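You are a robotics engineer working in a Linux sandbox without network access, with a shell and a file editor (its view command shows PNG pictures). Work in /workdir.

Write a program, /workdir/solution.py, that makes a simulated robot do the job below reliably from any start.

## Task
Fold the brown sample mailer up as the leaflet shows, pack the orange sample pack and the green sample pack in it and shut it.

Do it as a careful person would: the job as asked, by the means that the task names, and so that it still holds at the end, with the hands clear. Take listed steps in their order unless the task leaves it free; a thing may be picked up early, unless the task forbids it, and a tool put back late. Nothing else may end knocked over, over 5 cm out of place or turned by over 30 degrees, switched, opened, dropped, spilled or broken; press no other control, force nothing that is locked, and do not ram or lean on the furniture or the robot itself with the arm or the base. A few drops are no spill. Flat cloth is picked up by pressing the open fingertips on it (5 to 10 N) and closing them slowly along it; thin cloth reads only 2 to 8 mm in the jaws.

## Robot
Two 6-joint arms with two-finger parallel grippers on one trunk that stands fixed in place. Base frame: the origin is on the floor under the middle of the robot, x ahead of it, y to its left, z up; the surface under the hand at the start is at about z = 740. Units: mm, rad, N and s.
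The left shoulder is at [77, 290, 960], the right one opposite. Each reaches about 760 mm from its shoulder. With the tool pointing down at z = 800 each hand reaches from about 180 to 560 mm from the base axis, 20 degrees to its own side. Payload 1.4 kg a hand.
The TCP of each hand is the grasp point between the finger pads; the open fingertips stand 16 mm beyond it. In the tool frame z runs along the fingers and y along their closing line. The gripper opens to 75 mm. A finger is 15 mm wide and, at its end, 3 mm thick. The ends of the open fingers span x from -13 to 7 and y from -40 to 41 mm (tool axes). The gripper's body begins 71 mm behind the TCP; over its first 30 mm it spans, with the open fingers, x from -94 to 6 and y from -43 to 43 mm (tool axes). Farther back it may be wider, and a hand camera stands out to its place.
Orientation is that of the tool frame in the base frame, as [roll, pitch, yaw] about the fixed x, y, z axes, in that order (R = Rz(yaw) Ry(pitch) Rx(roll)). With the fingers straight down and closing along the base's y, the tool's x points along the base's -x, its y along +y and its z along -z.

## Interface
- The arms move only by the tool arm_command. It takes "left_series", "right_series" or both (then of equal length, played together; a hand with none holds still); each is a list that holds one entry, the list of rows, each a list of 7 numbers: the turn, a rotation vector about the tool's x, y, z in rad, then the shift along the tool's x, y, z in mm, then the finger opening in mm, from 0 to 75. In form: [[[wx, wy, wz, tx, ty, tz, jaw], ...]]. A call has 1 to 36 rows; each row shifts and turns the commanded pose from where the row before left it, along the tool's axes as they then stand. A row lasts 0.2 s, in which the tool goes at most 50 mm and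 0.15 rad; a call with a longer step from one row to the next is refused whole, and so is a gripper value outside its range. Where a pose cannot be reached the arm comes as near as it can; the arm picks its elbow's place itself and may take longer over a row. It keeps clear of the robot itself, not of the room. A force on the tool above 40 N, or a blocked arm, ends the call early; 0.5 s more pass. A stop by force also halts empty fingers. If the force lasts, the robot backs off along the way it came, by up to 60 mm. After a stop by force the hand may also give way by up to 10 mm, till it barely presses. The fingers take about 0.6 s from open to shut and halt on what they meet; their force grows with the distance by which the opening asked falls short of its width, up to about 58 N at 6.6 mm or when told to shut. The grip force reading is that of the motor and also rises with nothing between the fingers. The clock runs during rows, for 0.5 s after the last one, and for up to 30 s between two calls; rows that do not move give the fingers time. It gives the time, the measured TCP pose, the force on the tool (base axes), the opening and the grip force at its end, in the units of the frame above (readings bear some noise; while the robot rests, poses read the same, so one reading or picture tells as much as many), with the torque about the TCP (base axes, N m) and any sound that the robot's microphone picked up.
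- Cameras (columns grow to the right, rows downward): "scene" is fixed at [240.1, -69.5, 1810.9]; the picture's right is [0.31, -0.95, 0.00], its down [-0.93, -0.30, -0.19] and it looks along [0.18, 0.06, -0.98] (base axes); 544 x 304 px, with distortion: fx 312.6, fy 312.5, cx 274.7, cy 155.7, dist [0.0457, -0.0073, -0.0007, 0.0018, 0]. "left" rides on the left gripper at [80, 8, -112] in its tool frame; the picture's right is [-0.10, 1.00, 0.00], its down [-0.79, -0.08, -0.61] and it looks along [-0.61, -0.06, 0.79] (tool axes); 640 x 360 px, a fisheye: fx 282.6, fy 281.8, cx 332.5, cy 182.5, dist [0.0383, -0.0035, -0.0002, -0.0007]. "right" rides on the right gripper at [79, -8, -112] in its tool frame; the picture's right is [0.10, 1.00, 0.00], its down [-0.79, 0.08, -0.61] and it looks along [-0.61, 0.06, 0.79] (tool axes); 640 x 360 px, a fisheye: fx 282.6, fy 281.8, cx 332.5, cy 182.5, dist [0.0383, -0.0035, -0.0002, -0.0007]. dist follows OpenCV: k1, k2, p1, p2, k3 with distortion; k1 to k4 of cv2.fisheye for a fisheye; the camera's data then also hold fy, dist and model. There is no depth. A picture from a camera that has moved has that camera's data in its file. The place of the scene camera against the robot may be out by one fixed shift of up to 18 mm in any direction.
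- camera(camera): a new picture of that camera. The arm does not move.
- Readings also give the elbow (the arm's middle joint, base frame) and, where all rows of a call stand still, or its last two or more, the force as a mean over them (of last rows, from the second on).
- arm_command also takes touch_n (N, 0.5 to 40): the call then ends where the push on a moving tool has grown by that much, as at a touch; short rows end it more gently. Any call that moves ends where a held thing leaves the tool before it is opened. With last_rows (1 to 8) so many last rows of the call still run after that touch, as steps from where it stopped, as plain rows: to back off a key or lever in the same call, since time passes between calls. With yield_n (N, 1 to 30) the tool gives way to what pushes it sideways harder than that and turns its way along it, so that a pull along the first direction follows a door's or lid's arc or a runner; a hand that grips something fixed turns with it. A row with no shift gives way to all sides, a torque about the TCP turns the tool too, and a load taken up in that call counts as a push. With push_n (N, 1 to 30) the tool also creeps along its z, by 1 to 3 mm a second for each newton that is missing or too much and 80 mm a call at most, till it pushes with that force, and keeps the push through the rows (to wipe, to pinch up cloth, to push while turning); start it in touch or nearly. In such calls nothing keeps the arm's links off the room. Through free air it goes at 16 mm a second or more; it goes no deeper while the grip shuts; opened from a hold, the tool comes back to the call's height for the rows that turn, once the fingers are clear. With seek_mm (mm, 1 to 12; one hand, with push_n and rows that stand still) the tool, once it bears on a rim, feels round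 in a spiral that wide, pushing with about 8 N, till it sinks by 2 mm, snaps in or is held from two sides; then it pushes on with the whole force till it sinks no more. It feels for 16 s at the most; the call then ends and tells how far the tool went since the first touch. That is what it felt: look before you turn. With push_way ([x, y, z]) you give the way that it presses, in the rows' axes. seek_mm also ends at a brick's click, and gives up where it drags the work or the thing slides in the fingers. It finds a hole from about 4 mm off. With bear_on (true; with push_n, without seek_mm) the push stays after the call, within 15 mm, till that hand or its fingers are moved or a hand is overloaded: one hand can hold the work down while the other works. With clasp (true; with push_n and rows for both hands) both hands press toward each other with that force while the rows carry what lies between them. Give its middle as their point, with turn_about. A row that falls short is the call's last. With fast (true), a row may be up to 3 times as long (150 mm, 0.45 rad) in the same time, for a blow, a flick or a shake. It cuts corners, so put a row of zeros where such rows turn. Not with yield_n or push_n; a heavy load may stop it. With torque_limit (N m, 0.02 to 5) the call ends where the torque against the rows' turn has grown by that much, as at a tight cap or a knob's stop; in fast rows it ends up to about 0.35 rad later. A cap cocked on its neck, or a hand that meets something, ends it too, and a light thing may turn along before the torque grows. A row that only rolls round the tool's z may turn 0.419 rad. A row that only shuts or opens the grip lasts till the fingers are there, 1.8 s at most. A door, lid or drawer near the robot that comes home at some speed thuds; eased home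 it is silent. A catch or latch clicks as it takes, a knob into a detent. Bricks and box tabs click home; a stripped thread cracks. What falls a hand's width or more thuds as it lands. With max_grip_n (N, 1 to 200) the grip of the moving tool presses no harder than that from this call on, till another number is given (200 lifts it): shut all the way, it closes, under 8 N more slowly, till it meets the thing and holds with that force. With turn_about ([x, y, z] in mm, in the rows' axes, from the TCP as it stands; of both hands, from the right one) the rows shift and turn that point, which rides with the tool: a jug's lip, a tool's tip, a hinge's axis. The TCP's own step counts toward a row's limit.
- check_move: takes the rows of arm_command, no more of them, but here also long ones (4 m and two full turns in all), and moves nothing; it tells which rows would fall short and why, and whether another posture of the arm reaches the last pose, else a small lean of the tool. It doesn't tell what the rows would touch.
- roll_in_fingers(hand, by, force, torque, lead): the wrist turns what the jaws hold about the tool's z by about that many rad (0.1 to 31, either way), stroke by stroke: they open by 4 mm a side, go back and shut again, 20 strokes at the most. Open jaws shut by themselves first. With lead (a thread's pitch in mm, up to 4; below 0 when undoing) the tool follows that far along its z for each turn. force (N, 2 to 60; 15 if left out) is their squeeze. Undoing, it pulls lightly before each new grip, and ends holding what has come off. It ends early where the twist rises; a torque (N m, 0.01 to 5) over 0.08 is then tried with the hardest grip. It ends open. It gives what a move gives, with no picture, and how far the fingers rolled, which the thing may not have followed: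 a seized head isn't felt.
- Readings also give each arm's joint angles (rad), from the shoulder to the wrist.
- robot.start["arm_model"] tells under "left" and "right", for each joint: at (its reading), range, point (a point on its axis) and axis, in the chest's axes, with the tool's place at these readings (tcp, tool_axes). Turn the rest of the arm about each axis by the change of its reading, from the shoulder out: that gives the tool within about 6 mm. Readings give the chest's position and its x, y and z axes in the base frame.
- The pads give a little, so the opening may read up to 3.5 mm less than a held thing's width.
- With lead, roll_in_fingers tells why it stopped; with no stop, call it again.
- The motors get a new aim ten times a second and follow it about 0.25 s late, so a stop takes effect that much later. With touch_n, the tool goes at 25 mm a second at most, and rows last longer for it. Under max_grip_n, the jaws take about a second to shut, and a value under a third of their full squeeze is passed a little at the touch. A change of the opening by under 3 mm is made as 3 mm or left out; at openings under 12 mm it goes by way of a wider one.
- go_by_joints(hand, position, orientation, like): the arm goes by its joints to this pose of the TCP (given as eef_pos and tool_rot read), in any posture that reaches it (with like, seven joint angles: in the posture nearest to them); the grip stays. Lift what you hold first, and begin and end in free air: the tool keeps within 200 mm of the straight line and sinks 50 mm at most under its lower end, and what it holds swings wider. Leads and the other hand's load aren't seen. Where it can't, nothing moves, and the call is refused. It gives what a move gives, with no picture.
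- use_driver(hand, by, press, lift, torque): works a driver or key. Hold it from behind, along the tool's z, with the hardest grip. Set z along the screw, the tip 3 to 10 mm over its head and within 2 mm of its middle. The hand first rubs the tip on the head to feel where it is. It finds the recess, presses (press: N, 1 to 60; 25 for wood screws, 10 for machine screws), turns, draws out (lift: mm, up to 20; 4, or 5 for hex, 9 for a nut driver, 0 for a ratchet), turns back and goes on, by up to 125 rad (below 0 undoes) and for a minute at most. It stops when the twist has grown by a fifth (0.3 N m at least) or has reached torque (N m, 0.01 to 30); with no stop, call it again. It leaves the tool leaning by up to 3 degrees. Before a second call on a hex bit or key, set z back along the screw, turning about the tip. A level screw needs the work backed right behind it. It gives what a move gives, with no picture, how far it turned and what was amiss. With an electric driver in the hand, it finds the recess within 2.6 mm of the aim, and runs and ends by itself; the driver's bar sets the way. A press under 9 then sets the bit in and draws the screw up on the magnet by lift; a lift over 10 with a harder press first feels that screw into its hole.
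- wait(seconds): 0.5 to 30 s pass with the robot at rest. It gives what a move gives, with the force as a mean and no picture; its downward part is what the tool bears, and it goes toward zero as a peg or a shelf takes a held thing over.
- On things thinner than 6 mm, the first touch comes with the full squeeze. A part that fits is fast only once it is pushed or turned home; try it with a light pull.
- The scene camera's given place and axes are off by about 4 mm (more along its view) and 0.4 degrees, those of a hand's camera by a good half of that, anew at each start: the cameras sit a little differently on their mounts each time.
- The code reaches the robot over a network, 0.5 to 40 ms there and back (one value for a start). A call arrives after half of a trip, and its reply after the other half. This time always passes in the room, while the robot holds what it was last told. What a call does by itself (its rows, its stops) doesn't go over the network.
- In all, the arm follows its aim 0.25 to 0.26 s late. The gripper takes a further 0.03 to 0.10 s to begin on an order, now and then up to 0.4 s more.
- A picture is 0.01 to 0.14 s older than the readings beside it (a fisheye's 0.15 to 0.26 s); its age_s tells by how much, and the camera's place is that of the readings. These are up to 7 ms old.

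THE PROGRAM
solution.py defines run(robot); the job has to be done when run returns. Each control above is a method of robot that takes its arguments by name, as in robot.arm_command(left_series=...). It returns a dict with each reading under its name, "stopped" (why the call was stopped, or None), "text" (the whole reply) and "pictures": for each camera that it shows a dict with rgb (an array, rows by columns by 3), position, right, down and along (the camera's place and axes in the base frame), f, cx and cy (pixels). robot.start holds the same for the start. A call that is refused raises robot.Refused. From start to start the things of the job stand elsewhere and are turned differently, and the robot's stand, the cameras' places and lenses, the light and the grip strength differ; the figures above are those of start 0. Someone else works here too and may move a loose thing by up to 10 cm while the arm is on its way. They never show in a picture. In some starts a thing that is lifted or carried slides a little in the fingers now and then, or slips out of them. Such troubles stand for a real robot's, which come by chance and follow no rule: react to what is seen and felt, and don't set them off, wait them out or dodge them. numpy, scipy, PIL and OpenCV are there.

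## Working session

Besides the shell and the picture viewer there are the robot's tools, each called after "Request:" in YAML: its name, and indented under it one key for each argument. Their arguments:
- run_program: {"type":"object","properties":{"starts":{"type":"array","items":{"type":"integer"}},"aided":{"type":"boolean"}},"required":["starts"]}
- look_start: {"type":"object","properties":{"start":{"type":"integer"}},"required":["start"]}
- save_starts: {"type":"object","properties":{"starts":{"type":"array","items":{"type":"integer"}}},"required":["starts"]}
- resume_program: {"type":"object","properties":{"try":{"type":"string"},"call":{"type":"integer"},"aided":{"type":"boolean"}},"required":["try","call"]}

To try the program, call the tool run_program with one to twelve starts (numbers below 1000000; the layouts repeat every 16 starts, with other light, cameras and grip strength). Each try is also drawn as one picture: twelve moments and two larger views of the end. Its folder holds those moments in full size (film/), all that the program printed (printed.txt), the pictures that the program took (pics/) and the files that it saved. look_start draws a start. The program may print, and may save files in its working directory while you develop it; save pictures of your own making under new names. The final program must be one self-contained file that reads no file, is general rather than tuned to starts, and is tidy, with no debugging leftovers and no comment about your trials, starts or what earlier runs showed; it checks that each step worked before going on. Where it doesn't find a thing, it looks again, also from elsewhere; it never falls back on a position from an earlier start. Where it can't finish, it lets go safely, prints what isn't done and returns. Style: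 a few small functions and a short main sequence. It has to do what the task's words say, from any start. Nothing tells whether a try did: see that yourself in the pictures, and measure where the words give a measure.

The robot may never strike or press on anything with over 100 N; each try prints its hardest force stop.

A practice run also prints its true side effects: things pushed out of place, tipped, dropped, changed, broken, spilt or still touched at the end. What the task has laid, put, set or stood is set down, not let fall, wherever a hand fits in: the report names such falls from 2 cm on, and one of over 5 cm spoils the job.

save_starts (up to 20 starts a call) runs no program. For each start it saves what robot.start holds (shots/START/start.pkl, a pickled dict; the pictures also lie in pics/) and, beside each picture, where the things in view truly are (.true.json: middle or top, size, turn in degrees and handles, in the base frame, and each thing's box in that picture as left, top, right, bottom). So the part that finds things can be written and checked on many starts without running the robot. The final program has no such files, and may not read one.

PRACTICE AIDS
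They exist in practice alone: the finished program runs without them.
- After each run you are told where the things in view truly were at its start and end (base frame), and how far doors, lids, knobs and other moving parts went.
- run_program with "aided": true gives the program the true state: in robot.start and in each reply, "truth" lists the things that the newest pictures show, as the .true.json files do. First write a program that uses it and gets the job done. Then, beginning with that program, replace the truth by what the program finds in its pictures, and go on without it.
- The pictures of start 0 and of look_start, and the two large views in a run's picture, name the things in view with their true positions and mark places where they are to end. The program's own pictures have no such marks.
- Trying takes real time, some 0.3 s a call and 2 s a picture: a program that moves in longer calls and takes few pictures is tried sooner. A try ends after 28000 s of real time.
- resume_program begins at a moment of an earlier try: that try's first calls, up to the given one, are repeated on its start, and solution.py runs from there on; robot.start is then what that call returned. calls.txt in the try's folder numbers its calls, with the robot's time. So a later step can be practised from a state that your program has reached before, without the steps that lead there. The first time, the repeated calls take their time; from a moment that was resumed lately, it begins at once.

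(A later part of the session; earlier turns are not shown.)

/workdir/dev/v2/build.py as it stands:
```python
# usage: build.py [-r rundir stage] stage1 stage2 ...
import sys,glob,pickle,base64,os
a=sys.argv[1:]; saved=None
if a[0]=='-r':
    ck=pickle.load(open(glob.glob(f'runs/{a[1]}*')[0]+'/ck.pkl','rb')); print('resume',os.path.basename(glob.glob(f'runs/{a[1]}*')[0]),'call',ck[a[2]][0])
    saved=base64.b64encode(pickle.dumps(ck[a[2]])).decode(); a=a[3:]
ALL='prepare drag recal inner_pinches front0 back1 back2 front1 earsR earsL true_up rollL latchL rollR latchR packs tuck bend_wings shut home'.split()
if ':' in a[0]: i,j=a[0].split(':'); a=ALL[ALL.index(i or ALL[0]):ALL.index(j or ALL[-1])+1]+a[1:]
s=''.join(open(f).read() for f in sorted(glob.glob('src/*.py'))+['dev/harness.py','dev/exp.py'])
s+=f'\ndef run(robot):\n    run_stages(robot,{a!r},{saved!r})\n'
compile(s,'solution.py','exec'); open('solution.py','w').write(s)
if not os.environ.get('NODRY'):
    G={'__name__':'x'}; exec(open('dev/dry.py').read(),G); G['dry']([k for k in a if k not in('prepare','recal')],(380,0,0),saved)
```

View /workdir/runs/125_start104/film.png

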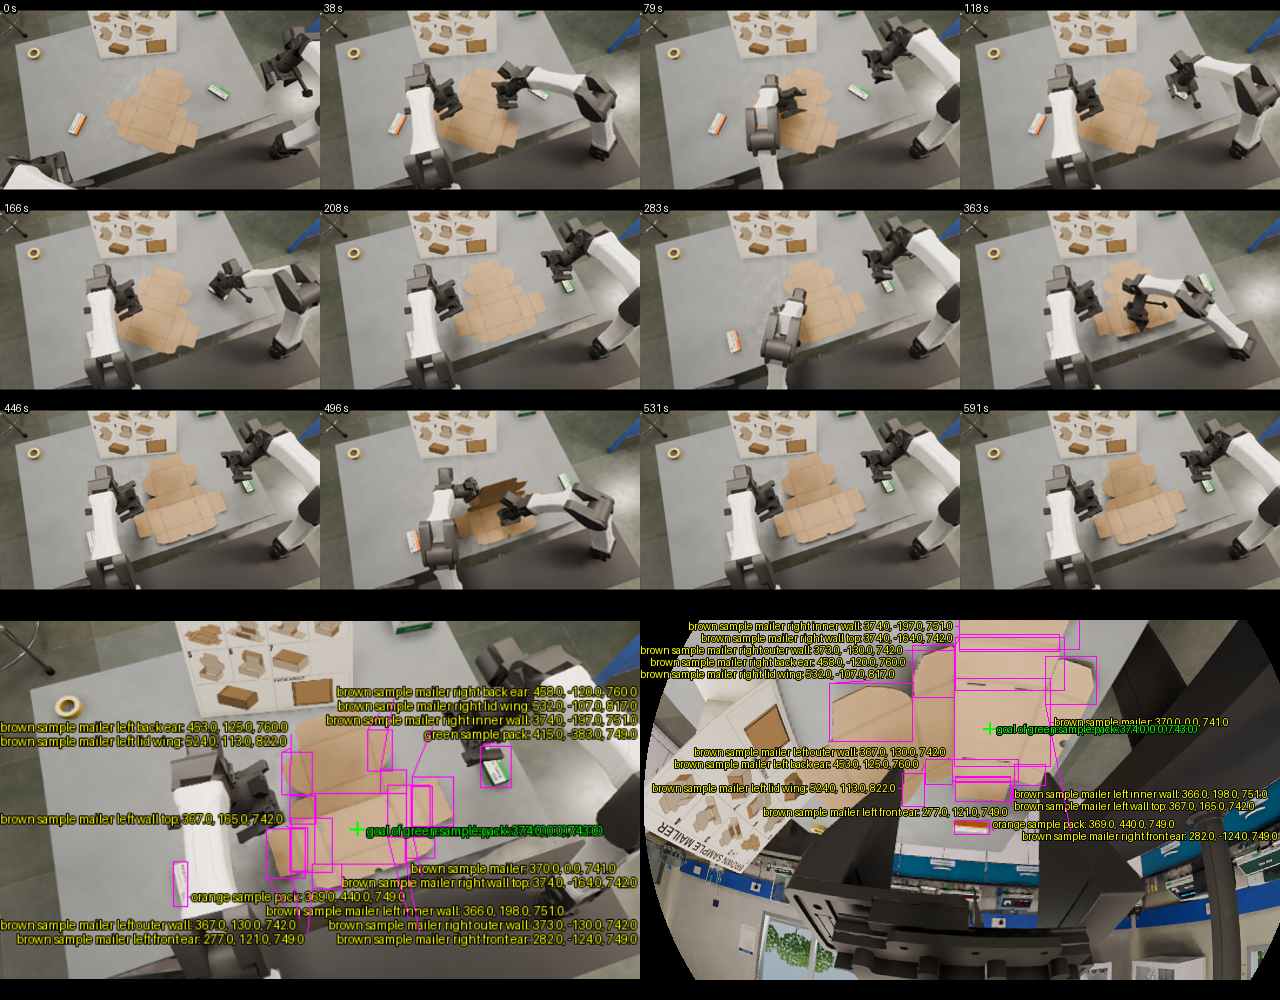

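```bash
cd /workdir && cat src/d_tray.py
```

```text
# ---------------------------------------------------------------- holding and shifting the mailer

def lift(cell, hand, z):
    (p, R), jaw = cell.aim(hand), cell.arms[hand].jaw
    cell.go(hand, free(p + UP, R, jaw), free([*p[:2], max(z, p[2])], R, jaw))


def bear_down(cell, hand, stop, wanted):
    """The hand has come to this stop: add to its push till it reads nearly the wanted force."""
    for _ in range(3):
        if cell.pressure(hand) < 0.9 * wanted:
            more = min(6, 0.9 * (wanted - cell.pressure(hand)) + 0.5)
            stop = stop._replace(load=stop.load * (1 - more / stop.load[2]))
            cell.go(hand, stop)
    check(cell.pressure(hand) > 0.5 * wanted, "the fingers do not bear on the card")


def pin(cell, hand, u, v, R, high, drag=0):
    """Hold the floor down with the shut fingers."""
    pressing = at([u, v, CARD], R, push=(drag, 0, -17))
    cell.travel(**{hand: at([u, v, high], R)})
    cell.go(hand, at([u, v, 9], R), at([u, v, 4], R))
    cell.go(hand, pressing)
    bear_down(cell, hand, pressing, 26)


def is_down(cell, hand):
    return cell.aim(hand)[0][2] < 45


def unpin(cell, hand):
    if is_down(cell, hand):
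        stop = free(*cell.aim(hand))
        cell.go(hand, stop.moved(UP), stop.moved(30 * UP), stop.moved([0, 45 * SIDE[hand], 105]))
        watch(cell, hand)


def clamp(cell, hand):
    """Take hold of the finished side wall."""
    s, R = SIDE[hand], tool(0, -50)
    cell.travel(**{hand: at([-20, 200 * s, 110], R, 40)})
    cell.go(hand, at([-30, 95 * s, 90], R, 40), at([-18, 95 * s, 30], R, 40), rest=1)
    check(cell.grip(hand, 0, 25) > 5, "the side wall is not in the jaws")
    cell.go(hand, at([-18, 95 * s, 30], R, push=-5 * UP))


def unclamp(cell, hand):
    s, R = SIDE[hand], tool(0, -44)
    cell.go(hand, free(*cell.aim(hand)))
    cell.grip(hand, 34)
    cell.go(hand, at([-14, 95 * s, 78], R, 34), at([-14, 220 * s, 92], R, 34))
    watch(cell, hand)


def steady(cell, hand):
    """Have this hand hold the mailer while the other works, unless it does so already."""
    if is_down(cell, hand):
        return
    if hand + " outer" in cell.locked:
        clamp(cell, hand)
    else:
        pin(cell, hand, 0, 25 * SIDE[hand], tool(-85 * SIDE[hand], -30), 100)


def slide(cell, goal):
    """Slide the mailer under the fingertips of both hands, which run ahead by as much as it has been seen to lag."""
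    lag = {1: 9, -1: 9}

    def spot(place, s):
        return compose(frame(place), (spots[s], DOWN))[0]

    def touch(s, z, force=0, t=0):
        ahead = cell.frame()[1].T @ ways[s] * lag[s] * t * (force > 0)
        return at(spots[s] + z * UP + ahead, tool(-90 * s - start[2] - move[2] * t, -15), push=-force * UP)

    for _ in range(6):
        start, move = cell.place, goal - cell.place
        if norm(move * [1, 0.8, 3]) < 7:
            return
        spots = {s: rz(-move[2] / 2 - start[2]) @ [0, 100 * s, 0] for s in lag}
        ways = {s: spot(goal, s) - spot(start, s) for s in lag}
        ways = {s: way / max(norm(way), 4) for s, way in ways.items()}
        cell.travel(**{hand: touch(s, 60) for hand, s in SIDE.items()})
        cell.go_both(lambda s: [touch(s, 12)])
        cell.go_both(lambda s: [touch(s, 4), touch(s, CARD, 5)], speed=30)
        for hand, s in SIDE.items():
            bear_down(cell, hand, touch(s, CARD, 5), 9)
        paths = {hand: [] for hand in SIDE}
        for t in np.linspace(0, 1, int(norm(move * [1, 1, 2]) / 8) + 6):
            cell.place = start + move * t
            for hand, s in SIDE.items():
                paths[hand].append((cell.to_base(*touch(s, CARD, 5, t)[:2]), 0, cell.arms[hand].load))
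        cell.play(paths, rest=1)
        cell.go_both(lambda s: [touch(s, 8, 0, 1), touch(s, 60, 0, 1)])
        look(cell)
        for s in lag:
            lag[s] = np.clip(lag[s] + 0.7 * (spot(goal, s) - spot(cell.place, s)) @ ways[s], 2, 25)
    check(norm((goal - cell.place) * [1, 0.8, 3]) < 14, "the mailer does not come to its place")


def lay_square(cell, nearest):
    """Lay the blank square before the robot, about as far out as it was found: between table edge and leaflet."""
    slide(cell, np.array([np.clip(cell.found_x, nearest, TRAY_PLACE[0]), 0, 0]))


def lay_blank(cell):
    lay_square(cell, NEAREST_TO_PINCH)
    calibrate(cell)


# ---------------------------------------------------------------- folding the tray
# The card springs back by about two fifths, so whatever has to stand by itself is bent well beyond upright.

def pinch_up(cell, hand, name, crease, length, yaw, pitch, top):
    """Start a crease: grip the flat panel from its edge to just behind the crease, press down and roll the hand."""
    way, crease = np.r_[PANELS[name][2], 0.0], np.r_[crease, 0.0]
    outer, jaw = int(np.sign(tool(yaw)[:, 1] @ way)), min(75, length + 12)
    R = tool(yaw, pitch, -3 * outer)

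    def rolled(roll):
        behind = np.interp(roll, [0, top], [9, 2])
        stop = at(crease - way * (behind + 1.5) + CARD * UP, tool(yaw, pitch - max(roll, 0) * 0.3, outer * roll),
                  length + behind - roll / 20, -outer, -24 * UP)
        return stop._replace(jaw=length + behind - 3 - roll / 15)

    cell.travel(**{hand: at(crease + way * (length + 8) + 80 * UP, R, jaw, outer)})
    cell.go(hand, at(crease + way * (length + 8) + 4 * UP, R, jaw, outer), max_grip_n=200)
    cell.settle(hand, 1)
    cell.go(hand, at(crease + way * (length + 7), R, jaw, outer),
            at(crease + way * (length + 1.5), R, jaw, outer, -2 * UP), speed=15)
    cell.go(hand, at(crease + way * (length - jaw - 1.5) + CARD * UP, R, jaw, -outer, -24 * UP), speed=25)
    cell.go(hand, rolled(-3)._replace(jaw=length + 6), rest=2, max_grip_n=16)
    for half in (0, top / 2):
        cell.go(hand, *map(rolled, np.linspace(half, half + top / 2, 4)), speed=40)
    cell.go(hand, rolled(top)._replace(load=rolled(top).load / 3))
    cell.go(hand, at(crease - way * 3 + 4 * UP, rolled(top).R, 75, -outer), rest=2, max_grip_n=200)
    cell.go(hand, at(crease + way * length / 2 + 70 * UP, R, 75))
    cell.angles[name] = top - 25
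    look(cell)


def start_side(cell, hand):
    """Turn up the end of the side strip, so that a finger gets under it."""
    pinch_up(cell, hand, hand + " inner", (-10, 168 * SIDE[hand]), 59.8, 0, -8, 40)
    check(cell.angles[hand + " inner"] > 10, "the side strip still lies flat")


def overbend(cell, hand, stop, end, angle, top, flex, most):
    """Follow an end wall's arc to the top angle, pushing the harder the more the hand lags, and let the crease set."""
    force = 6
    for _ in range(40):
        cell.go(hand, stop(angle, force), speed=40)
        lag = (cell.aim(hand)[0] - cell.tip(hand)[0]) @ [-end * sin(angle), 0, cos(angle)] + flex * force
        if angle == top and (lag < 2 or force >= most):
            break
        force = np.clip(force + np.interp(angle, [110, 150], [0.25, 0.5]) * np.clip(lag, -6, 10), 3, most)
        angle = min(top, angle + 10 * (lag < 8))
    check(cell.pressure(hand) > 5.5, "the wall slipped from the fingers")
    cell.go(hand, stop(angle, force * 0.6))
    cell.wait(7)


def under_lid(a, jaw=26, v=70, back=None, lag=8):
    """The left hand's open fingers around the lid's left edge, when the lid points at a degrees."""
    R = tool(0, -9 - (v - 70) / 7 + np.interp(a, [60, 140], [0, 8]), -np.interp(a, [50, 110, 140], [81, 68, 66]))
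    R, back = R @ rz(max(a - lag, 3)), back or a
    return free([61.5 + 63 * cos(back) + 77 * cos(a), v, 63 * sin(back) + 77 * sin(a)] - R @ [6.5, jaw / 2, 0], R, jaw)


def holding_lid(back, a, jaw=0, force=0):
    """The left hand's fingers on the lid, pushing the back wall's top along its arc."""
    up_lid, push = 77 * np.array([cos(a), 0, sin(a)]), force * np.array([-sin(back), 0, cos(back)])
    R = ry(-a) @ tool(0, 28, -90)
    return Stop(up_lid + [61.5 + 63 * cos(back), 68, 1.5 + 63 * sin(back)], R, jaw,
                np.r_[push, np.cross(R @ TIP - up_lid, push)])


def take_lid(cell):
    """Press the turned-up front wall down, which tips the blank; catch the lid, hold the floor and raise the lid."""
    def press(u, z, roll, jaw, finger, force):
        return at([u, -15, z], tool(90, -25, roll), jaw, finger, -force * UP)

    cell.travel(right=press(-106, 80, -12, 75, 1, 0))
    cell.go("right", press(-106, 30, -12, 75, 1, 0), press(-106, 12, -12, 75, 1, 3), press(-106, 3, -12, 75, 1, 8), speed=50)
    cell.travel(left=under_lid(25, 75, 185))
    cell.go("left", under_lid(4.5, 75, 170), under_lid(4.5, 75), speed=80)
    cell.go("left", under_lid(22), speed=60)
    cell.go("right", press(-30, 3, 0, 75, -1, 18), press(-30, 3, 14, 75, -1, 22), speed=40)
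    cell.go("right", press(-30, 3, 14, 20, -1, 22), press(-30, 3, -2, 20, -1, 22), speed=20)
    cell.go("left", *map(under_lid, range(25, 81, 5)), speed=90)
    cell.go("left", holding_lid(80, 87, 14), speed=40)
    cell.angles["back"] = 5
    check(cell.grip("left", 0, 45) > 0.8, "the lid is not in the jaws")


def raise_back(cell):
    for _ in range(3):
        if cell.angles["front"] < 17:
            lay_square(cell, NEAREST_TO_PINCH)
            pinch_up(cell, "right", "front", (-61.5, 35), 62.5, 90, -14, 45)
    check(cell.angles["front"] > 15, "the front wall still lies flat")
    lay_square(cell, NEAREST_TO_TIP)
    take_lid(cell)
    cell.angles.update({"front": 10, "back": 85, "lid": -41, "left back ear": -45, "right back ear": -45})
    overbend(cell, "left", lambda back, force: holding_lid(back, np.interp(back, [80, 105, 150], [87, 76, 80]), 0, force),
             end=1, angle=88, top=164, flex=0.25, most=24)
    cell.go("left", *[holding_lid(back, 80) for back in range(154, 93, -5)], speed=60)
    cell.grip("left", 40)
    cell.go("left", under_lid(72, 50, 70, 94, 0), under_lid(50, 60, 70, 94, 0), under_lid(50, 60, 190, 94, 0))
    lift(cell, "right", 70)
    look(cell)
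    check(cell.angles["back"] > 68, "the back wall does not stand")


def behind_front(a, force=5, off=0, lowest=0):
    """The right hand's fingertips under or behind the front wall, pushing it up."""
    upright = np.clip((a - 60) / 40, 0, 1)
    r, outward = 62 - 12 * upright, np.interp(a, [10, 15, 35, 60, 110, 130], [-2, -6, -6, 0, 0, 1])
    z = 1.5 + r * sin(a) - 14 * (1 - upright) - (2 + off) * cos(a) * upright
    push = [force * sin(a) - outward * cos(a), 0, (force * cos(a) + outward * sin(a)) * np.clip((a - 15) / 15, 0, 1)]
    return at([-61.5 - r * cos(a) - (4 + off) * sin(a), -25, max(lowest, z)], tool(90, -43, -12), push=push)


def raise_front(cell):
    slide(cell, TRAY_PLACE)
    if cell.angles["front"] < 7:
        pinch_up(cell, "right", "front", (-61.5, 35), 62.5, 90, -14, 35)
    R = behind_front(0).R
    cell.travel(right=at([-135, -25, 70], R), left=at([20, 220, 130], tool(-45, -35)))
    pin(cell, "left", 16, 8, tool(-90, -44), 80, drag=-2)
    for z in np.arange(10, -3, -1.5):
        cell.go("right", at([-131, -25, z], R))
        if cell.pressure("right") > 6:
            break
    stroke = [behind_front(a, lowest=z + 3) for a in range(10, 46, 5)]
    cell.angles["front"] = 45
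    cell.go("right", *stroke, at([-131, -25, z + 9], R), *stroke[1:], speed=40)
    overbend(cell, "right", behind_front, end=-1, angle=46, top=156, flex=0.15, most=17)
    cell.angles.update({"front": 88, "left front ear": -24, "right front ear": -24})
    cell.go("right", *[behind_front(a, 0, 8) for a in range(145, 75, -10)], speed=80)
    lift(cell, "right", 100)
    look(cell, "right")
    check(cell.angles["front"] > 70, "the front wall does not stand")


def behind_ear(s, end, a, r=42, off=0, dv=0, z=None):
    """Shut fingers behind an ear (end: 1 back, -1 front) that is turned in by a degrees, r from its crease."""
    lean = np.interp(a, [-40, -5, 35, 100, 150], [3, 17, 17, -15, -24] if end > 0 else [0, 16, 16, 0, 0])
    yaw = np.interp(a, [20, 100], [93, 82]) if end > 0 else 76
    R = ry(end * lean) @ tool(yaw * s, np.interp(a, [-40, 0, 90], [40, 36, 32]))
    point = [end * (61.5 - r * sin(a) + (off + 4) * cos(a)), s * (94.8 + dv + r * cos(a) + (off + 1.5) * sin(a)),
             z or np.interp(a, [-40, 0, 70, 160], [34, 24, 30, 16])]
    return free(point - R @ [6.5, 0, 0], R)


def fold_ear(cell, hand, end):
    s = SIDE[hand]
    behind = partial(behind_ear, s, end)
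    outside = behind(-55, 62, dv=45)
    cell.travel(**{hand: at([outside.p[0] * 0.7, 230 * s, 130], tool(20 * s, 5))})
    cell.travel(**{hand: outside.moved(30 * UP)})
    cell.go(hand, behind(-65, 62, dv=20), behind(-65, 62, dv=-12), behind(-45, 56, dv=-18), behind(-20, 56, dv=-18), speed=70)
    cell.go(hand, *[behind(a, np.interp(a, [30, 70], [38, 42])) for a in np.linspace(0, 162, 28)], speed=50, rest=3)
    cell.wait(5)
    cell.go(hand, *[behind(a, off=3, z=16) for a in (130, 110, 90, 70)], behind(60, dv=60, z=50))


def fold_ears(cell, hand):
    if is_down(cell, hand):
        unpin(cell, hand)
        look(cell)
    steady(cell, OTHER[hand])
    look(cell, hand)
    for end, name in ((-1, hand + " front ear"), (1, hand + " back ear")):
        for _ in range(2):
            if cell.angles[name] < 70:
                cell.angles[name] = 90
                fold_ear(cell, hand, end)
                look(cell, hand)
        check(cell.angles[name] > 70, "the %s does not stay in" % name)


def draw_ends_together(cell):
    """Squeeze the tops of the two left ears toward each other, which draws both end walls inward."""
    R = tool(86, 50)

    def astride(z, jaw, force=0):
        return at([2, 72, z], R, jaw, push=-force * UP)

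    cell.travel(left=at([0, 170, 90], R, 72))
    cell.go("left", at([0, 150, 85], R, 72), astride(80, 72))
    cell.go("left", astride(66, 72), astride(58, 72, 5), speed=30)
    cell.go("left", astride(55, 56, 8), astride(52, 38, 9), speed=8, rest=1)
    cell.go("left", astride(80, 38), at([0, 170, 110], R))
    cell.angles.update(front=90, back=90)


def ease_end_out(cell, end):
    """Push an end wall that leans inward to just beyond upright."""
    def inside(u, z=52):
        return free([end * u, 54, z], tool(76, 20))

    cell.travel(left=at([0, 170, 110], tool(76, 20)))
    cell.go("left", inside(10, 100), inside(40, 90), inside(44))
    cell.go("left", inside(48), speed=20)
    cell.settle("left", 0.7)
    cell.go("left", inside(56), speed=15, rest=1)
    cell.go("left", inside(45), inside(20, 100), at([0, 170, 120], tool(60, 20)))


def square_ends(cell):
    """The inner walls only go down between end walls that stand upright or lean out a little."""
    for _ in range(5):
        low, high = sorted([cell.angles["front"], cell.angles["back"]])
        if low > 85 and high < 90.3:
            return
        cell.travel(left=at([0, 230, 130], tool(20, 5)))
        if low < 85:
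            draw_ends_together(cell)
        else:
            ease_end_out(cell, 1 if high == cell.angles["back"] else -1)
        look(cell, "left")
    check(all(84 < cell.angles[end] < 91 for end in ("front", "back")), "the end walls are not upright")


def raise_side(cell, hand):
    """Get the shut fingers under the end of the side strip and swing it upright."""
    s = SIDE[hand]

    def under(a, r):
        R = tool(0, np.interp(a, [40, 90], [-22, -47]), -s * np.interp(a, [0, 30, 90], [47, 50, 30]))
        return at([np.interp(a, [40, 90], [-3, 17]), s * (101 + r * cos(a)), r * sin(a)], R)

    cell.travel(**{hand: under(30, 165)})
    cell.go(hand, under(6, 150))
    cell.go(hand, under(0.8, 140), speed=40)
    cell.settle(hand, 1)
    cell.go(hand, under(0.9, 122), speed=40)
    cell.go(hand, *[under(a, np.interp(a, [5, 30, 90], [119, 112, 108])) for a in (*range(5, 85, 10), 87)], speed=80)


def roll_side(cell, hand):
    """The inner finger (at v, z) rolls the strip over the ears while the outer one (at w) backs the outer wall.
    A strip that is half rolled already is taken from above."""
    def stop(v, z, w, roll):
        return at([20, s * v, z], tool(0, -47, -roll * s), (w - v) / cos(roll), -s)

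    s = SIDE[hand]
    if cell.angles[hand + " rim"] < 20:
        way = [(81, 111, 101, 28), (69, 107, 107, 27), (60, 99, 112, 25), (52, 89, 114, 23)]
        cell.angles[hand + " outer"] = 20
        raise_side(cell, hand)
    else:
        way = [(86, 83, 152, 27), (66, 81, 131, 25)]
        cell.travel(**{hand: stop(90, 135, 156, 27)})
    way += [(47, 78, 113, 22), (46, 64, 112, 20), (48, 49, 110, 16), (55, 35, 104, 12), (66, 25, 102, 6), (78, 21, 102, 2)]
    cell.angles.update({hand + " outer": 52, hand + " rim": 43, hand + " inner": 71})
    cell.go(hand, *[stop(*point) for point in way], stop(87, 20, 100, 0), speed=50, rest=1)
    check(cell.tip(hand)[0][2] < 45, "the inner wall does not go down")


def lock_tabs(cell, hand):
    """With the fingers astride the wall, the gripper's body presses its top down till the tabs click into the floor.
    The fingers keep the inner wall over the slots, so lightly that it can still slide."""
    s, clicks = SIDE[hand], cell.clicks

    def astride(z, force, jaw, outward=0):
        return Stop(np.array([24, (101 - max(jaw, 10) / 2) * s, z]), tool(0, -47), jaw, np.r_[0, outward * s, -force, 0, 0, 0.0])

    def press(jaw, enough, outward=0):
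        for i in range(12):
            cell.go(hand, astride(max(10, 13.7 - 0.6 * i), 2.5 + 2 * i, jaw, outward), speed=20, rest=2)
            if cell.clicks > clicks or i and cell.pressure(hand) > enough:
                return

    cell.go(hand, astride(16, 0, 13), astride(14, 2, 19), speed=20, max_grip_n=200)
    press(19, 23)
    for attempt in range(30):
        cell.go(hand, astride(17, 0, 14 + attempt % 3), speed=20)
        if cell.clicks > clicks:
            break
        cell.go(hand, astride(17, 0, 0), rest=8, max_grip_n=2 + attempt % 2)
        check(cell.gap(hand) > 6, "the side wall is not in the jaws")
        if cell.state[hand + "_grasp_force"] < 15:
            cell.go(hand, astride(16, 0, 0, 8), speed=20, rest=3)
            press(0, 26 + attempt / 7, 8)
    check(cell.clicks > clicks, "the tabs do not click")
    cell.locked.update({hand + " outer": 90, hand + " rim": 88, hand + " inner": 91, hand + " front ear": 90, hand + " back ear": 90})
    cell.go(hand, astride(12.5, 6, 14), rest=2)
    cell.go(hand, astride(9, 3, 14))
    cell.go(hand, astride(9, 3, 0), rest=2, max_grip_n=25)


def close_side(cell, hand):
    unpin(cell, hand)
    steady(cell, OTHER[hand])
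    look(cell, hand)
    if hand + " outer" not in cell.locked:
        roll_side(cell, hand)
        lock_tabs(cell, hand)


def release_tray(cell):
    for hand in ("right", "left"):
        if is_down(cell, hand):
            cell.go(hand, free(*cell.aim(hand)).moved(9 * UP), speed=20)
            unclamp(cell, hand)
    look(cell)
```

```bash
cd /workdir && cat src/c_motion.py; ls runs/125_start104; wc -l runs/125_start104/calls.txt; tail -130 runs/125_start104/calls.txt | cut -c1-160 | head -20
```

```text
# ---------------------------------------------------------------- moving the hands

FRICTION = np.array([0.05, 0.27, 0.25, 0.52, 0.53, 0.5])
STIFFNESS = np.radians([240e3, 240e3, 240e3, 15e3, 15e3, 9e3])
FREE = np.zeros(6)
HAND_CORNERS = np.array([[x, y * s, z] for x, y, z in ((98, 22, -110), (6, 62, -60), (-94, 62, -70), (-85, 45, -170)) for s in (1, -1)])
TRUNK_FRONT, TRUNK_TOP = 170, 870


class Failed(Exception):
    pass


def check(good, trouble):
    if not good:
        raise Failed(trouble)


class Stop(namedtuple("Stop", "p R jaw load")):
    """A point of a hand's way, in the mailer frame: the fingertips' middle, the tool's axes, the opening, and the
    force and torque (N, N mm) that the hand is to exert there."""

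    def moved(self, shift):
        return self._replace(p=self.p + shift)


class Arm:
    """What one arm was last told, and how its true pose differs from the one that it reads."""

    def __init__(self, hand, state):
        self.hand, self.side = hand, SIDE[hand]
        self.flaws, self.mount = ERROR_MEAN.copy(), MOUNT[hand]
        self.jaw = float(np.clip(state[hand + "_finger_gap"], 0, 75))
        self.restart(state)

    def restart(self, state):
        self.told = self.read(state)
        self.q = joints_for(self.side, self.told)[0]
        self.lead, self.trim = np.zeros(6), np.zeros(3)
        self.aim, self.load = self.true(self.told), FREE

    def recover(self, state):
        """After a stop under load the standing command is not quite known; at rest in free air the reading tells it."""
        self.told = compose(compose(self.read(state), inverse(chain(self.side, self.q)[0])), self.told)

    def read(self, state):
        return (np.array(state[self.hand + "_eef_pos"], float),
                Rotation.from_euler("xyz", state[self.hand + "_tool_rot"]).as_matrix())

    def error(self, pose):
        return error_modes(self.side, joints_for(self.side, pose)[0]) @ self.flaws

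    def true(self, read):
        e = self.error(read)
        return read[0] + e[:3], turn(e[3:]) @ read[1]

    def reading_for(self, pose):
        read = pose
        for _ in range(2):
            e = self.error(read)
            read = pose[0] - e[:3], turn(-e[3:]) @ pose[1]
        return read

    def room(self, pose):
        return joints_for(self.side, self.reading_for(pose))[1]

    def row(self, pose, jaw, load):
        """The next row toward a true pose; each joint is led by as much as friction and the load hold it back."""
        load = self.load + (load - self.load) / max(1, norm((load - self.load)[:3]) / 8)
        p, R = self.reading_for(pose)
        q = joints_for(self.side, (p + self.trim, R))[0]
        self.lead = np.clip(self.lead + (q - self.q) / 0.15, -1, 1)
        _, points, axes = chain(self.side, q)
        ahead = FRICTION * self.lead + np.c_[np.cross(axes, p - points), axes] @ load / STIFFNESS
        told = chain(self.side, np.clip(q + ahead, JOINT_MIN + 0.5, JOINT_MAX - 0.5))[0]
        shift, R = compose(inverse(self.told), told)
        w = turn_vector(R)
        shift, w = shift / max(1, norm(shift) / 49), w / max(1, norm(w) / 0.148)
        self.told = compose(self.told, (shift, turn(w)))
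        self.q, self.aim, self.jaw, self.load = q, pose, jaw, load
        return [float(x) for x in (*w, *shift, jaw)]


class Cell:
    """The two arms and the mailer's place. Hand poses are those of the fingertips' middle in the mailer frame."""

    def __init__(self, robot):
        self.robot, self.state = robot, robot.start
        self.arms = {hand: Arm(hand, robot.start) for hand in SIDE}
        self.place, self.angles, self.seen, self.locked, self.clicks = np.zeros(3), {}, {}, {}, 0
        self.scene = given_pose(robot.start["pictures"]["scene"])
        self.found_x, self.pitch_on_pack = None, dict.fromkeys(SIDE, 0)

    def frame(self):
        return frame(self.place)

    def shape(self):
        return np.r_[self.place, [self.angles.get(name, 0) for name in CREASES]]

    def to_base(self, p, R):
        return compose(self.frame(), (np.asarray(p, float) - R @ TIP, R))

    def from_base(self, pose):
        p, R = compose(inverse(self.frame()), pose)
        return p + R @ TIP, R

    def aim(self, hand):
        return self.from_base(self.arms[hand].aim)

    def tip(self, hand):
        arm = self.arms[hand]
        return self.from_base(arm.true(arm.read(self.state)))

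    def gap(self, hand):
        return self.state[hand + "_finger_gap"]

    def pressure(self, hand):
        return self.state[hand + "_wrist_force"][2]

    def room(self, hand, stop):
        """Degrees to the nearest joint limit, or a like measure for the hand's distance from the trunk if that is less."""
        p, R = self.to_base(stop.p, stop.R)
        x, _, z = (p + HAND_CORNERS @ R.T).T
        return min(self.arms[hand].room((p, R)), np.maximum(x - TRUNK_FRONT, z - TRUNK_TOP).min() / 4)

    def line(self, hand, stops, speed=100):
        """Rows' poses, openings and loads on straight lines through the stops."""
        arm, path = self.arms[hand], []
        (p0, R0), jaw0, load0 = self.aim(hand), arm.jaw, arm.load
        for p, R, jaw, load in stops:
            w, load = turn_vector(R0.T @ R), (load.reshape(2, 3) @ self.frame()[1].T).ravel()
            n = int(max(norm(p - p0) / (0.2 * speed), norm(w) / min(0.11, 0.002 * speed), norm((load - load0)[:3]) / 8))
            for t in np.arange(1, n + 2) / (n + 1):
                path.append((self.to_base(p0 + (p - p0) * t, R0 @ turn(w * t)), jaw0 + (jaw - jaw0) * t,
                             load0 + (load - load0) * t))
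            p0, R0, jaw0, load0 = p, R, jaw, load
        return path

    def swing(self, hand, pose, jaw):
        """Rows' poses that go by the joints to a TCP pose in the base frame."""
        arm = self.arms[hand]
        q0, q1 = (joints_for(arm.side, arm.reading_for(p))[0] for p in (arm.aim, pose))
        n = 1
        while True:
            poses = [chain(arm.side, q0 + (q1 - q0) * i / n)[0] for i in range(n + 1)]
            longest = max(max(norm(a[0] - b[0]) / 38, norm(turn_vector(a[1].T @ b[1])) / 0.115)
                          for a, b in zip(poses, poses[1:]))
            if longest <= 1:
                return [(arm.true(p), jaw, FREE) for p in poses[1:]]
            n = int(n * longest) + 1

    def play(self, paths, rest=0, **options):
        """Send the hands along their paths. Card that slides off the pads ends a call; the rest is then sent anew."""
        for hand, path in paths.items():
            check(all(self.arms[hand].room(pose) > -12 for pose, _, _ in path), "the %s hand does not reach there" % hand)
        first, n = 0, max(map(len, paths.values())) + rest
        while first < n:
            series = {hand + "_series": [[self.arms[hand].row(*path[min(i, len(path) - 1)])
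                                          for i in range(first, min(n, first + 36))]] for hand, path in paths.items()}
            self.state = self.robot.arm_command(**series, **options)
            self.clicks += str(self.state.get("heard")).count("click")
            stop = self.state["stopped"] or ("out of reach" if "out of reach" in self.state["text"] else "")
            for hand, arm in self.arms.items() if stop else ():
                paths.setdefault(hand, [(arm.aim, arm.jaw, arm.load)])
                arm.restart(self.state)
            if "left the tool" in stop:
                first += int(re.search(r"row (\d+)|$", stop).group(1) or 36)
                n = max(n, first + 4)
            elif stop:
                raise Failed("a move was stopped: " + stop)
            else:
                first += 36

    def go(self, hand, *stops, speed=100, rest=0, **options):
        self.play({hand: self.line(hand, stops, speed)}, rest, **options)

    def go_both(self, stops_of_side, hands=SIDE, speed=100, rest=0, **options):
        self.play({hand: self.line(hand, stops_of_side(SIDE[hand]), speed) for hand in hands}, rest, **options)

    def travel(self, rest=0, **stops):
        self.play({hand: self.swing(hand, self.to_base(p, R), jaw) for hand, (p, R, jaw, _) in stops.items()}, rest)

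    def grip(self, hand, jaw, force=200):
        arm = self.arms[hand]
        self.play({hand: [(arm.aim, jaw, arm.load)]}, rest=2, max_grip_n=force)
        return self.gap(hand)

    def wait(self, seconds):
        self.state = self.robot.wait(seconds=seconds)

    def settle(self, hand, within):
        """Trim the command till the fingertips rest where they are aimed."""
        arm = self.arms[hand]
        for _ in range(4):
            miss = self.aim(hand)[0] - self.tip(hand)[0]
            if norm(miss) < within:
                break
            arm.trim = np.clip(arm.trim + 0.9 * self.frame()[1] @ miss, -8, 8)
            self.play({hand: [(arm.aim, arm.jaw, arm.load)]}, rest=1)

    def picture(self, camera):
        return self.robot.camera(camera=camera)["pictures"][camera]

    def view(self, camera):
        arm = self.arms.get(camera)
        return self.picture(camera), compose(arm.true(arm.read(self.state)), arm.mount) if arm else self.scene, (1, 0.15)


def tool(yaw, pitch=0, roll=0):
    """Fingers down with the camera on the -u side, then leaned (pitch > 0: the tips toward the camera's side;
    roll > 0: the tips to the left as the camera sees it) and turned about the vertical."""
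    return rz(yaw) @ rx(roll) @ ry(pitch) @ DOWN


def free(point, R, jaw=0):
    return Stop(np.array(point, float), R, jaw, FREE)


def at(point, R, gap=0, finger=0, push=(0, 0, 0)):
    """A stop that puts a fingertip (finger: 1 or -1 along the tool's y, 0 for both) over the point with its lowest
    corner at the point's height, and pushes there with the given force."""
    tip = R @ [0, finger * (gap / 2 + 1.4), 0]
    sag = 6.5 * abs(R[2, 0]) + (1.4 if finger else gap / 2 + 2.8) * abs(R[2, 1])
    return Stop(np.add(point, sag * UP) - tip, R, gap, np.r_[push, np.cross(tip + R @ TIP, push)])


# ---------------------------------------------------------------- measuring

def watch_pose(hand):
    return np.array([400.0, 227 * SIDE[hand], 979]), tool(-90 * SIDE[hand], -28)


def watch(cell, *hands):
    for hand in hands:
        cell.arms[hand].trim = np.zeros(3)
    cell.play({h: cell.swing(h, watch_pose(h), 75) for h in hands}, rest=2, max_grip_n=200)


def blank_from_above(cell):
    pic = cell.picture("scene")
    place, score = find_blank(pic, given_pose(pic))
    check(score > 0.3, "the flat mailer is not to be seen")
    flat = np.zeros(len(CREASES))
    return pic, fit_mailer([(pic, given_pose(pic), (0, 0))], np.r_[place, flat], np.r_[20, 20, 8, flat], (6, 3, 2))[0][:3]


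def calibrate(cell):
    """Find the flat blank and measure arms and cameras on it; once more if it has been moved meanwhile."""
    cell.angles, cell.seen = dict.fromkeys(CREASES, 0), {}
    watch(cell, *SIDE)
    pic, place = blank_from_above(cell)
    for _ in range(3):
        cell.place = before = place
        survey(cell)
        pic, place = blank_from_above(cell)
        if norm((place - before) * [1, 1, 3]) < 5:
            cell.scene = fit_mailer([(pic, given_pose(pic), (12, 0.5))], cell.shape(), 0, (10, 6, 3, 2))[1][0][1]
            cell.found_x = cell.found_x or cell.place[0]
            return
    raise Failed("the mailer does not lie still")


def survey(cell):
    """Look at the flat blank from poses like those of the work; fit the arms' flaws and the blank's place."""
    shots = []
    for hand, arm in cell.arms.items():
        s, taken = arm.side, [(cell.picture(hand), arm.read(cell.state))]
        for x, y, z, yaw, pitch, roll in ((520, 110, 120, -90, -20, 0), (400, 20, 100, -90, -30, 0), (300, -20, 100, -90, -10, 0),
                                          (400, 0, 130, 0, 0, 0), (420, 70, 90, 80, 35, 0), (420, 60, 110, 30, 0, -35),
                                          (390, 150, 110, 0, -25, -40), (400, 95, 120, 0, -40, 0), (370, 200, 80, 0, -5, 0)):
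            cell.play({hand: cell.swing(hand, (np.array([x, y * s, TABLE + z]), tool(yaw * s, pitch, roll * s)), 75)}, rest=3)
            taken.append((cell.picture(hand), arm.read(cell.state)))
        watch(cell, hand)
        arm.mount = camera_mount(hand, [pic for pic, _ in taken])
        for pic, read in taken:
            shape, (view,) = fit_mailer([(pic, compose(arm.true(read), arm.mount), (20, 5))], cell.shape(), 0, (40, 25, 15, 8, 4, 2))
            matches = outline_matches(*view[:2], shape, 2)
            if len(matches[0]) > 90:
                shots.append((arm, pic, read, error_modes(s, joints_for(s, read)[0]), matches))
                adjust(cell, shots)


def adjust(cell, shots):
    n = len(ERROR_MEAN)

    def flaws(x, arm):
        return ERROR_MEAN + ERROR_SPREAD * (x[3:3 + n] if arm.side > 0 else x[3 + n:])

    def residuals(x):
        out = []
        for arm, pic, read, modes, (_, points, uv, normals) in shots:
            e = modes @ flaws(x, arm)
            camera = compose((read[0] + e[:3], turn(e[3:]) @ read[1]), arm.mount)
            out.append(((project(pic, compose(inverse(frame(cell.place + 50 * x[:3])), camera), points) - uv) * normals).sum(1))
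        return np.concatenate(out)

    x = robust_step(residuals, robust_step(residuals, np.zeros(3 + 2 * n), 10), 1.5)
    cell.place = cell.place + 50 * x[:3]
    for arm in cell.arms.values():
        read = arm.reading_for(arm.aim)
        arm.flaws = flaws(x, arm)
        arm.aim = arm.true(read)


def look(cell, *hands):
    """Bring these hands (both, if none is named) to their watch poses and measure the mailer's place and creases."""
    hands = hands or tuple(SIDE)
    watch(cell, *hands)
    cell.angles.update(cell.locked)
    cell.seen.update(cell.locked)
    views, guess = [cell.view(camera) for camera in (*hands, "scene")], cell.shape()
    worked = [i for i, name in enumerate(CREASES, 3) if cell.angles.get(name, 0) != cell.seen.get(name, 0)]
    spread = np.r_[20, 20, 8, np.where(abs(guess[3:]) > 3, 4, 1.0) * [name not in cell.locked for name in CREASES]]
    spread[worked] = 12
    shape, moved = fit_mailer(views, guess, spread)
    if support(shape, moved) < 40 * len(views):
        starts = [guess + np.r_[x, y, yaw, [0] * len(CREASES)] for x in (-50, 0, 50) for y in (-50, 0, 50) for yaw in (-15, 0, 15)]
        shape, moved = max((fit_mailer(views, start, spread) for start in starts), key=lambda fit: support(*fit))
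    for i in worked:
        trials = [np.r_[shape[:i], angle, shape[i + 1:]] for angle in range(-56, 130, 7)]
        best = max(trials, key=lambda trial: support(trial, moved, 4))
        if support(best, moved, 4) > support(shape, moved, 4) + 7:
            shape, moved = fit_mailer(views, best, spread, (7, 4, 2, 2))
    cell.place, cell.angles = shape[:3], dict(zip(CREASES, shape[3:]))
    cell.seen = dict(cell.angles)
calls.txt
film
film.png
pics
printed.txt
solution.py
397 runs/125_start104/calls.txt
268 398.2 s arm_command
269 399.3 s arm_command
270 399.3 s camera
271 399.3 s camera
272 399.4 s camera
273 401.8 s arm_command
274 404.0 s arm_command
275 408.8 s arm_command
276 411.5 s arm_command
277 412.4 s arm_command
278 414.3 s arm_command
279 417.7 s arm_command
280 420.6 s arm_command
281 422.4 s arm_command
282 423.8 s arm_command
283 424.9 s arm_command
284 426.2 s arm_command
285 428.4 s arm_command
286 429.9 s arm_command
287 431.4 s arm_command
```

```bash
cd /workdir && cp solution.py final_v1.py && sed -n 290,360p runs/125_start104/calls.txt | tr '\n' ';' | cut -c1-3000; echo; cat dev/build.py; cat dev/p.py; cat dev/st.py
```

```text
290 435.1 s camera;291 435.1 s camera;292 435.2 s camera;293 437.6 s arm_command;294 438.7 s arm_command;295 439.8 s arm_command;296 442.0 s arm_command;297 443.3 s arm_command;298 445.5 s arm_command;299 445.5 s camera;300 445.5 s camera;301 445.5 s camera;302 448.5 s arm_command;303 449.8 s arm_command;304 450.7 s arm_command;305 451.7 s arm_command;306 452.6 s arm_command;307 453.5 s arm_command;308 454.8 s arm_command;309 456.0 s arm_command;310 457.1 s arm_command;311 459.5 s arm_command;312 461.5 s arm_command;313 462.8 s arm_command;314 464.1 s arm_command;315 465.5 s arm_command;316 467.6 s arm_command;317 470.6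 s arm_command;318 470.6 s camera;319 470.6 s camera;320 470.7 s camera;321 473.4 s arm_command;322 475.5 s arm_command;323 480.3 s arm_command;324 483.1 s arm_command;325 484.0 s arm_command;326 485.9 s arm_command;327 489.3 s arm_command;328 492.2 s arm_command;329 494.2 s arm_command;330 495.6 s arm_command;331 496.7 s arm_command;332 498.0 s arm_command;333 500.1 s arm_command;334 501.7 s arm_command;335 503.4 s arm_command;336 505.9 s arm_command;337 507.1 s arm_command;338 507.1 s camera;339 507.1 s camera;340 507.2 s camera;341 509.5 s arm_command;342 510.6 s arm_command;343 511.7 s arm_command;344 512.5 s arm_command;345 513.2 s arm_command;346 515.3 s arm_command;347 516.9 s arm_command;348 519.1 s arm_command;349 519.2 s camera;350 519.2 s camera;351 519.2 s camera;352 521.5 s arm_command;353 522.6 s arm_command;354 523.8 s arm_command;355 524.5 s arm_command;356 525.2 s arm_command;357 527.4 s arm_command;358 528.7 s arm_command;359 530.9 s arm_command;360 530.9 s camera;

# usage: build.py [-r rundir stage] stage1 from:to ...
import sys,glob,pickle,base64,os
a=sys.argv[1:]; saved=None
if a[0]=='-r':
    d=glob.glob(f'runs/{a[1]}*')[0]; ck=pickle.load(open(d+'/ck.pkl','rb')); print('resume',os.path.basename(d),'call',ck[a[2]][0])
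    saved=base64.b64encode(pickle.dumps(ck[a[2]])).decode(); a=a[3:]
s=''.join(open(f).read() for f in sorted(glob.glob('src/*.py'))+['dev/harness.py','dev/exp.py'])
G={}; exec(compile(s,'solution.py','exec'),G); ALL=G['NAMES']; st=[]
for k in a:
    if ':' in k and '(' not in k: i,j=k.split(':'); st+=ALL[ALL.index(i or ALL[0]):ALL.index(j or ALL[-1])+1]
    else: st.append(k)
s+=f'\nPEEK.update({os.environ.get("PEEK","{}")})\ndef run(robot):\n    run_stages(robot,{st!r},{saved!r})\n'
compile(s,'solution.py','exec'); open('solution.py','w').write(s); print(st[0],'..',st[-1])
# p.py run from [to] [regex]: log of these stages (or call numbers); true angles only where changed
import sys,re,glob
a=sys.argv[2]; b=sys.argv[3] if len(sys.argv)>3 else a; pat=sys.argv[4] if len(sys.argv)>4 else ''
for d in sorted(glob.glob(f'/workdir/runs/{sys.argv[1]}*')):
    print('#',d.split('/')[-1]); p=a==''; q=False; last={}; seen={}
    for l in open(d+'/log.txt'):
        l=l.rstrip()
        if l.startswith('=='):
            n=l.split()[1]
            if a.isdigit(): continue
            if n==a: p=True
            elif q: p=False
            if n==b: q=True
            if not (p and pat and re.search(pat,'==')): continue
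        m=re.match(r'(?:  \[call )?(\d+) ',l)
        if a.isdigit() and m: p=int(a)<=int(m[1])<=int(b)
        if 'File' in l or not l or ': slid]' in l: continue
        l=re.sub(r'-?\d+\.\d*',lambda m:'%d'%round(float(m[0])),l); l=' '.join(l.split()).replace('[ ','[').replace(' ]',']').replace('|box ','|'); l=re.sub(r' z[01] t0','',l); l=re.sub(r' (\||err)\[-?[01] -?[01] 0\]\|?','',l); l=re.sub(r' moved \[-?[01] -?[01] 0\]| g0/[345]\d| e\[-?[01] -?[01] -?[01]\]','',l)
        show=p and re.search(pat,l)
        def f(m):
            D=seen if 'LOOK' in l else last; k,v=m[1],int(m[2])
            if abs(D.get(k,0)-v)<(2 if k in 'FB' and v>70 else 3) and not m[3]: return ''
            if show or not p: D[k]=v
            return m[0]
        l=re.sub(r' ([A-Za-z]+)=(-?\d+)(\(-?\d+\))?',f,l)
        if show and not l.endswith(':'): print(l[:190])
exec(open('/workdir/dev/data.py').read())
for r in sys.argv[1:]:
  for d in sorted(glob.glob(f'runs/{r}*')):
    for e in log(d[5:]):
        s=e['state']
        if s['stopped'] and 'left the tool' not in s['stopped']: print(d,e['n'],e['who'][:2],s['stopped'][:400],{k:v for k,v in s.items() if k.startswith('stopped in') or 'joint' in k})
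```

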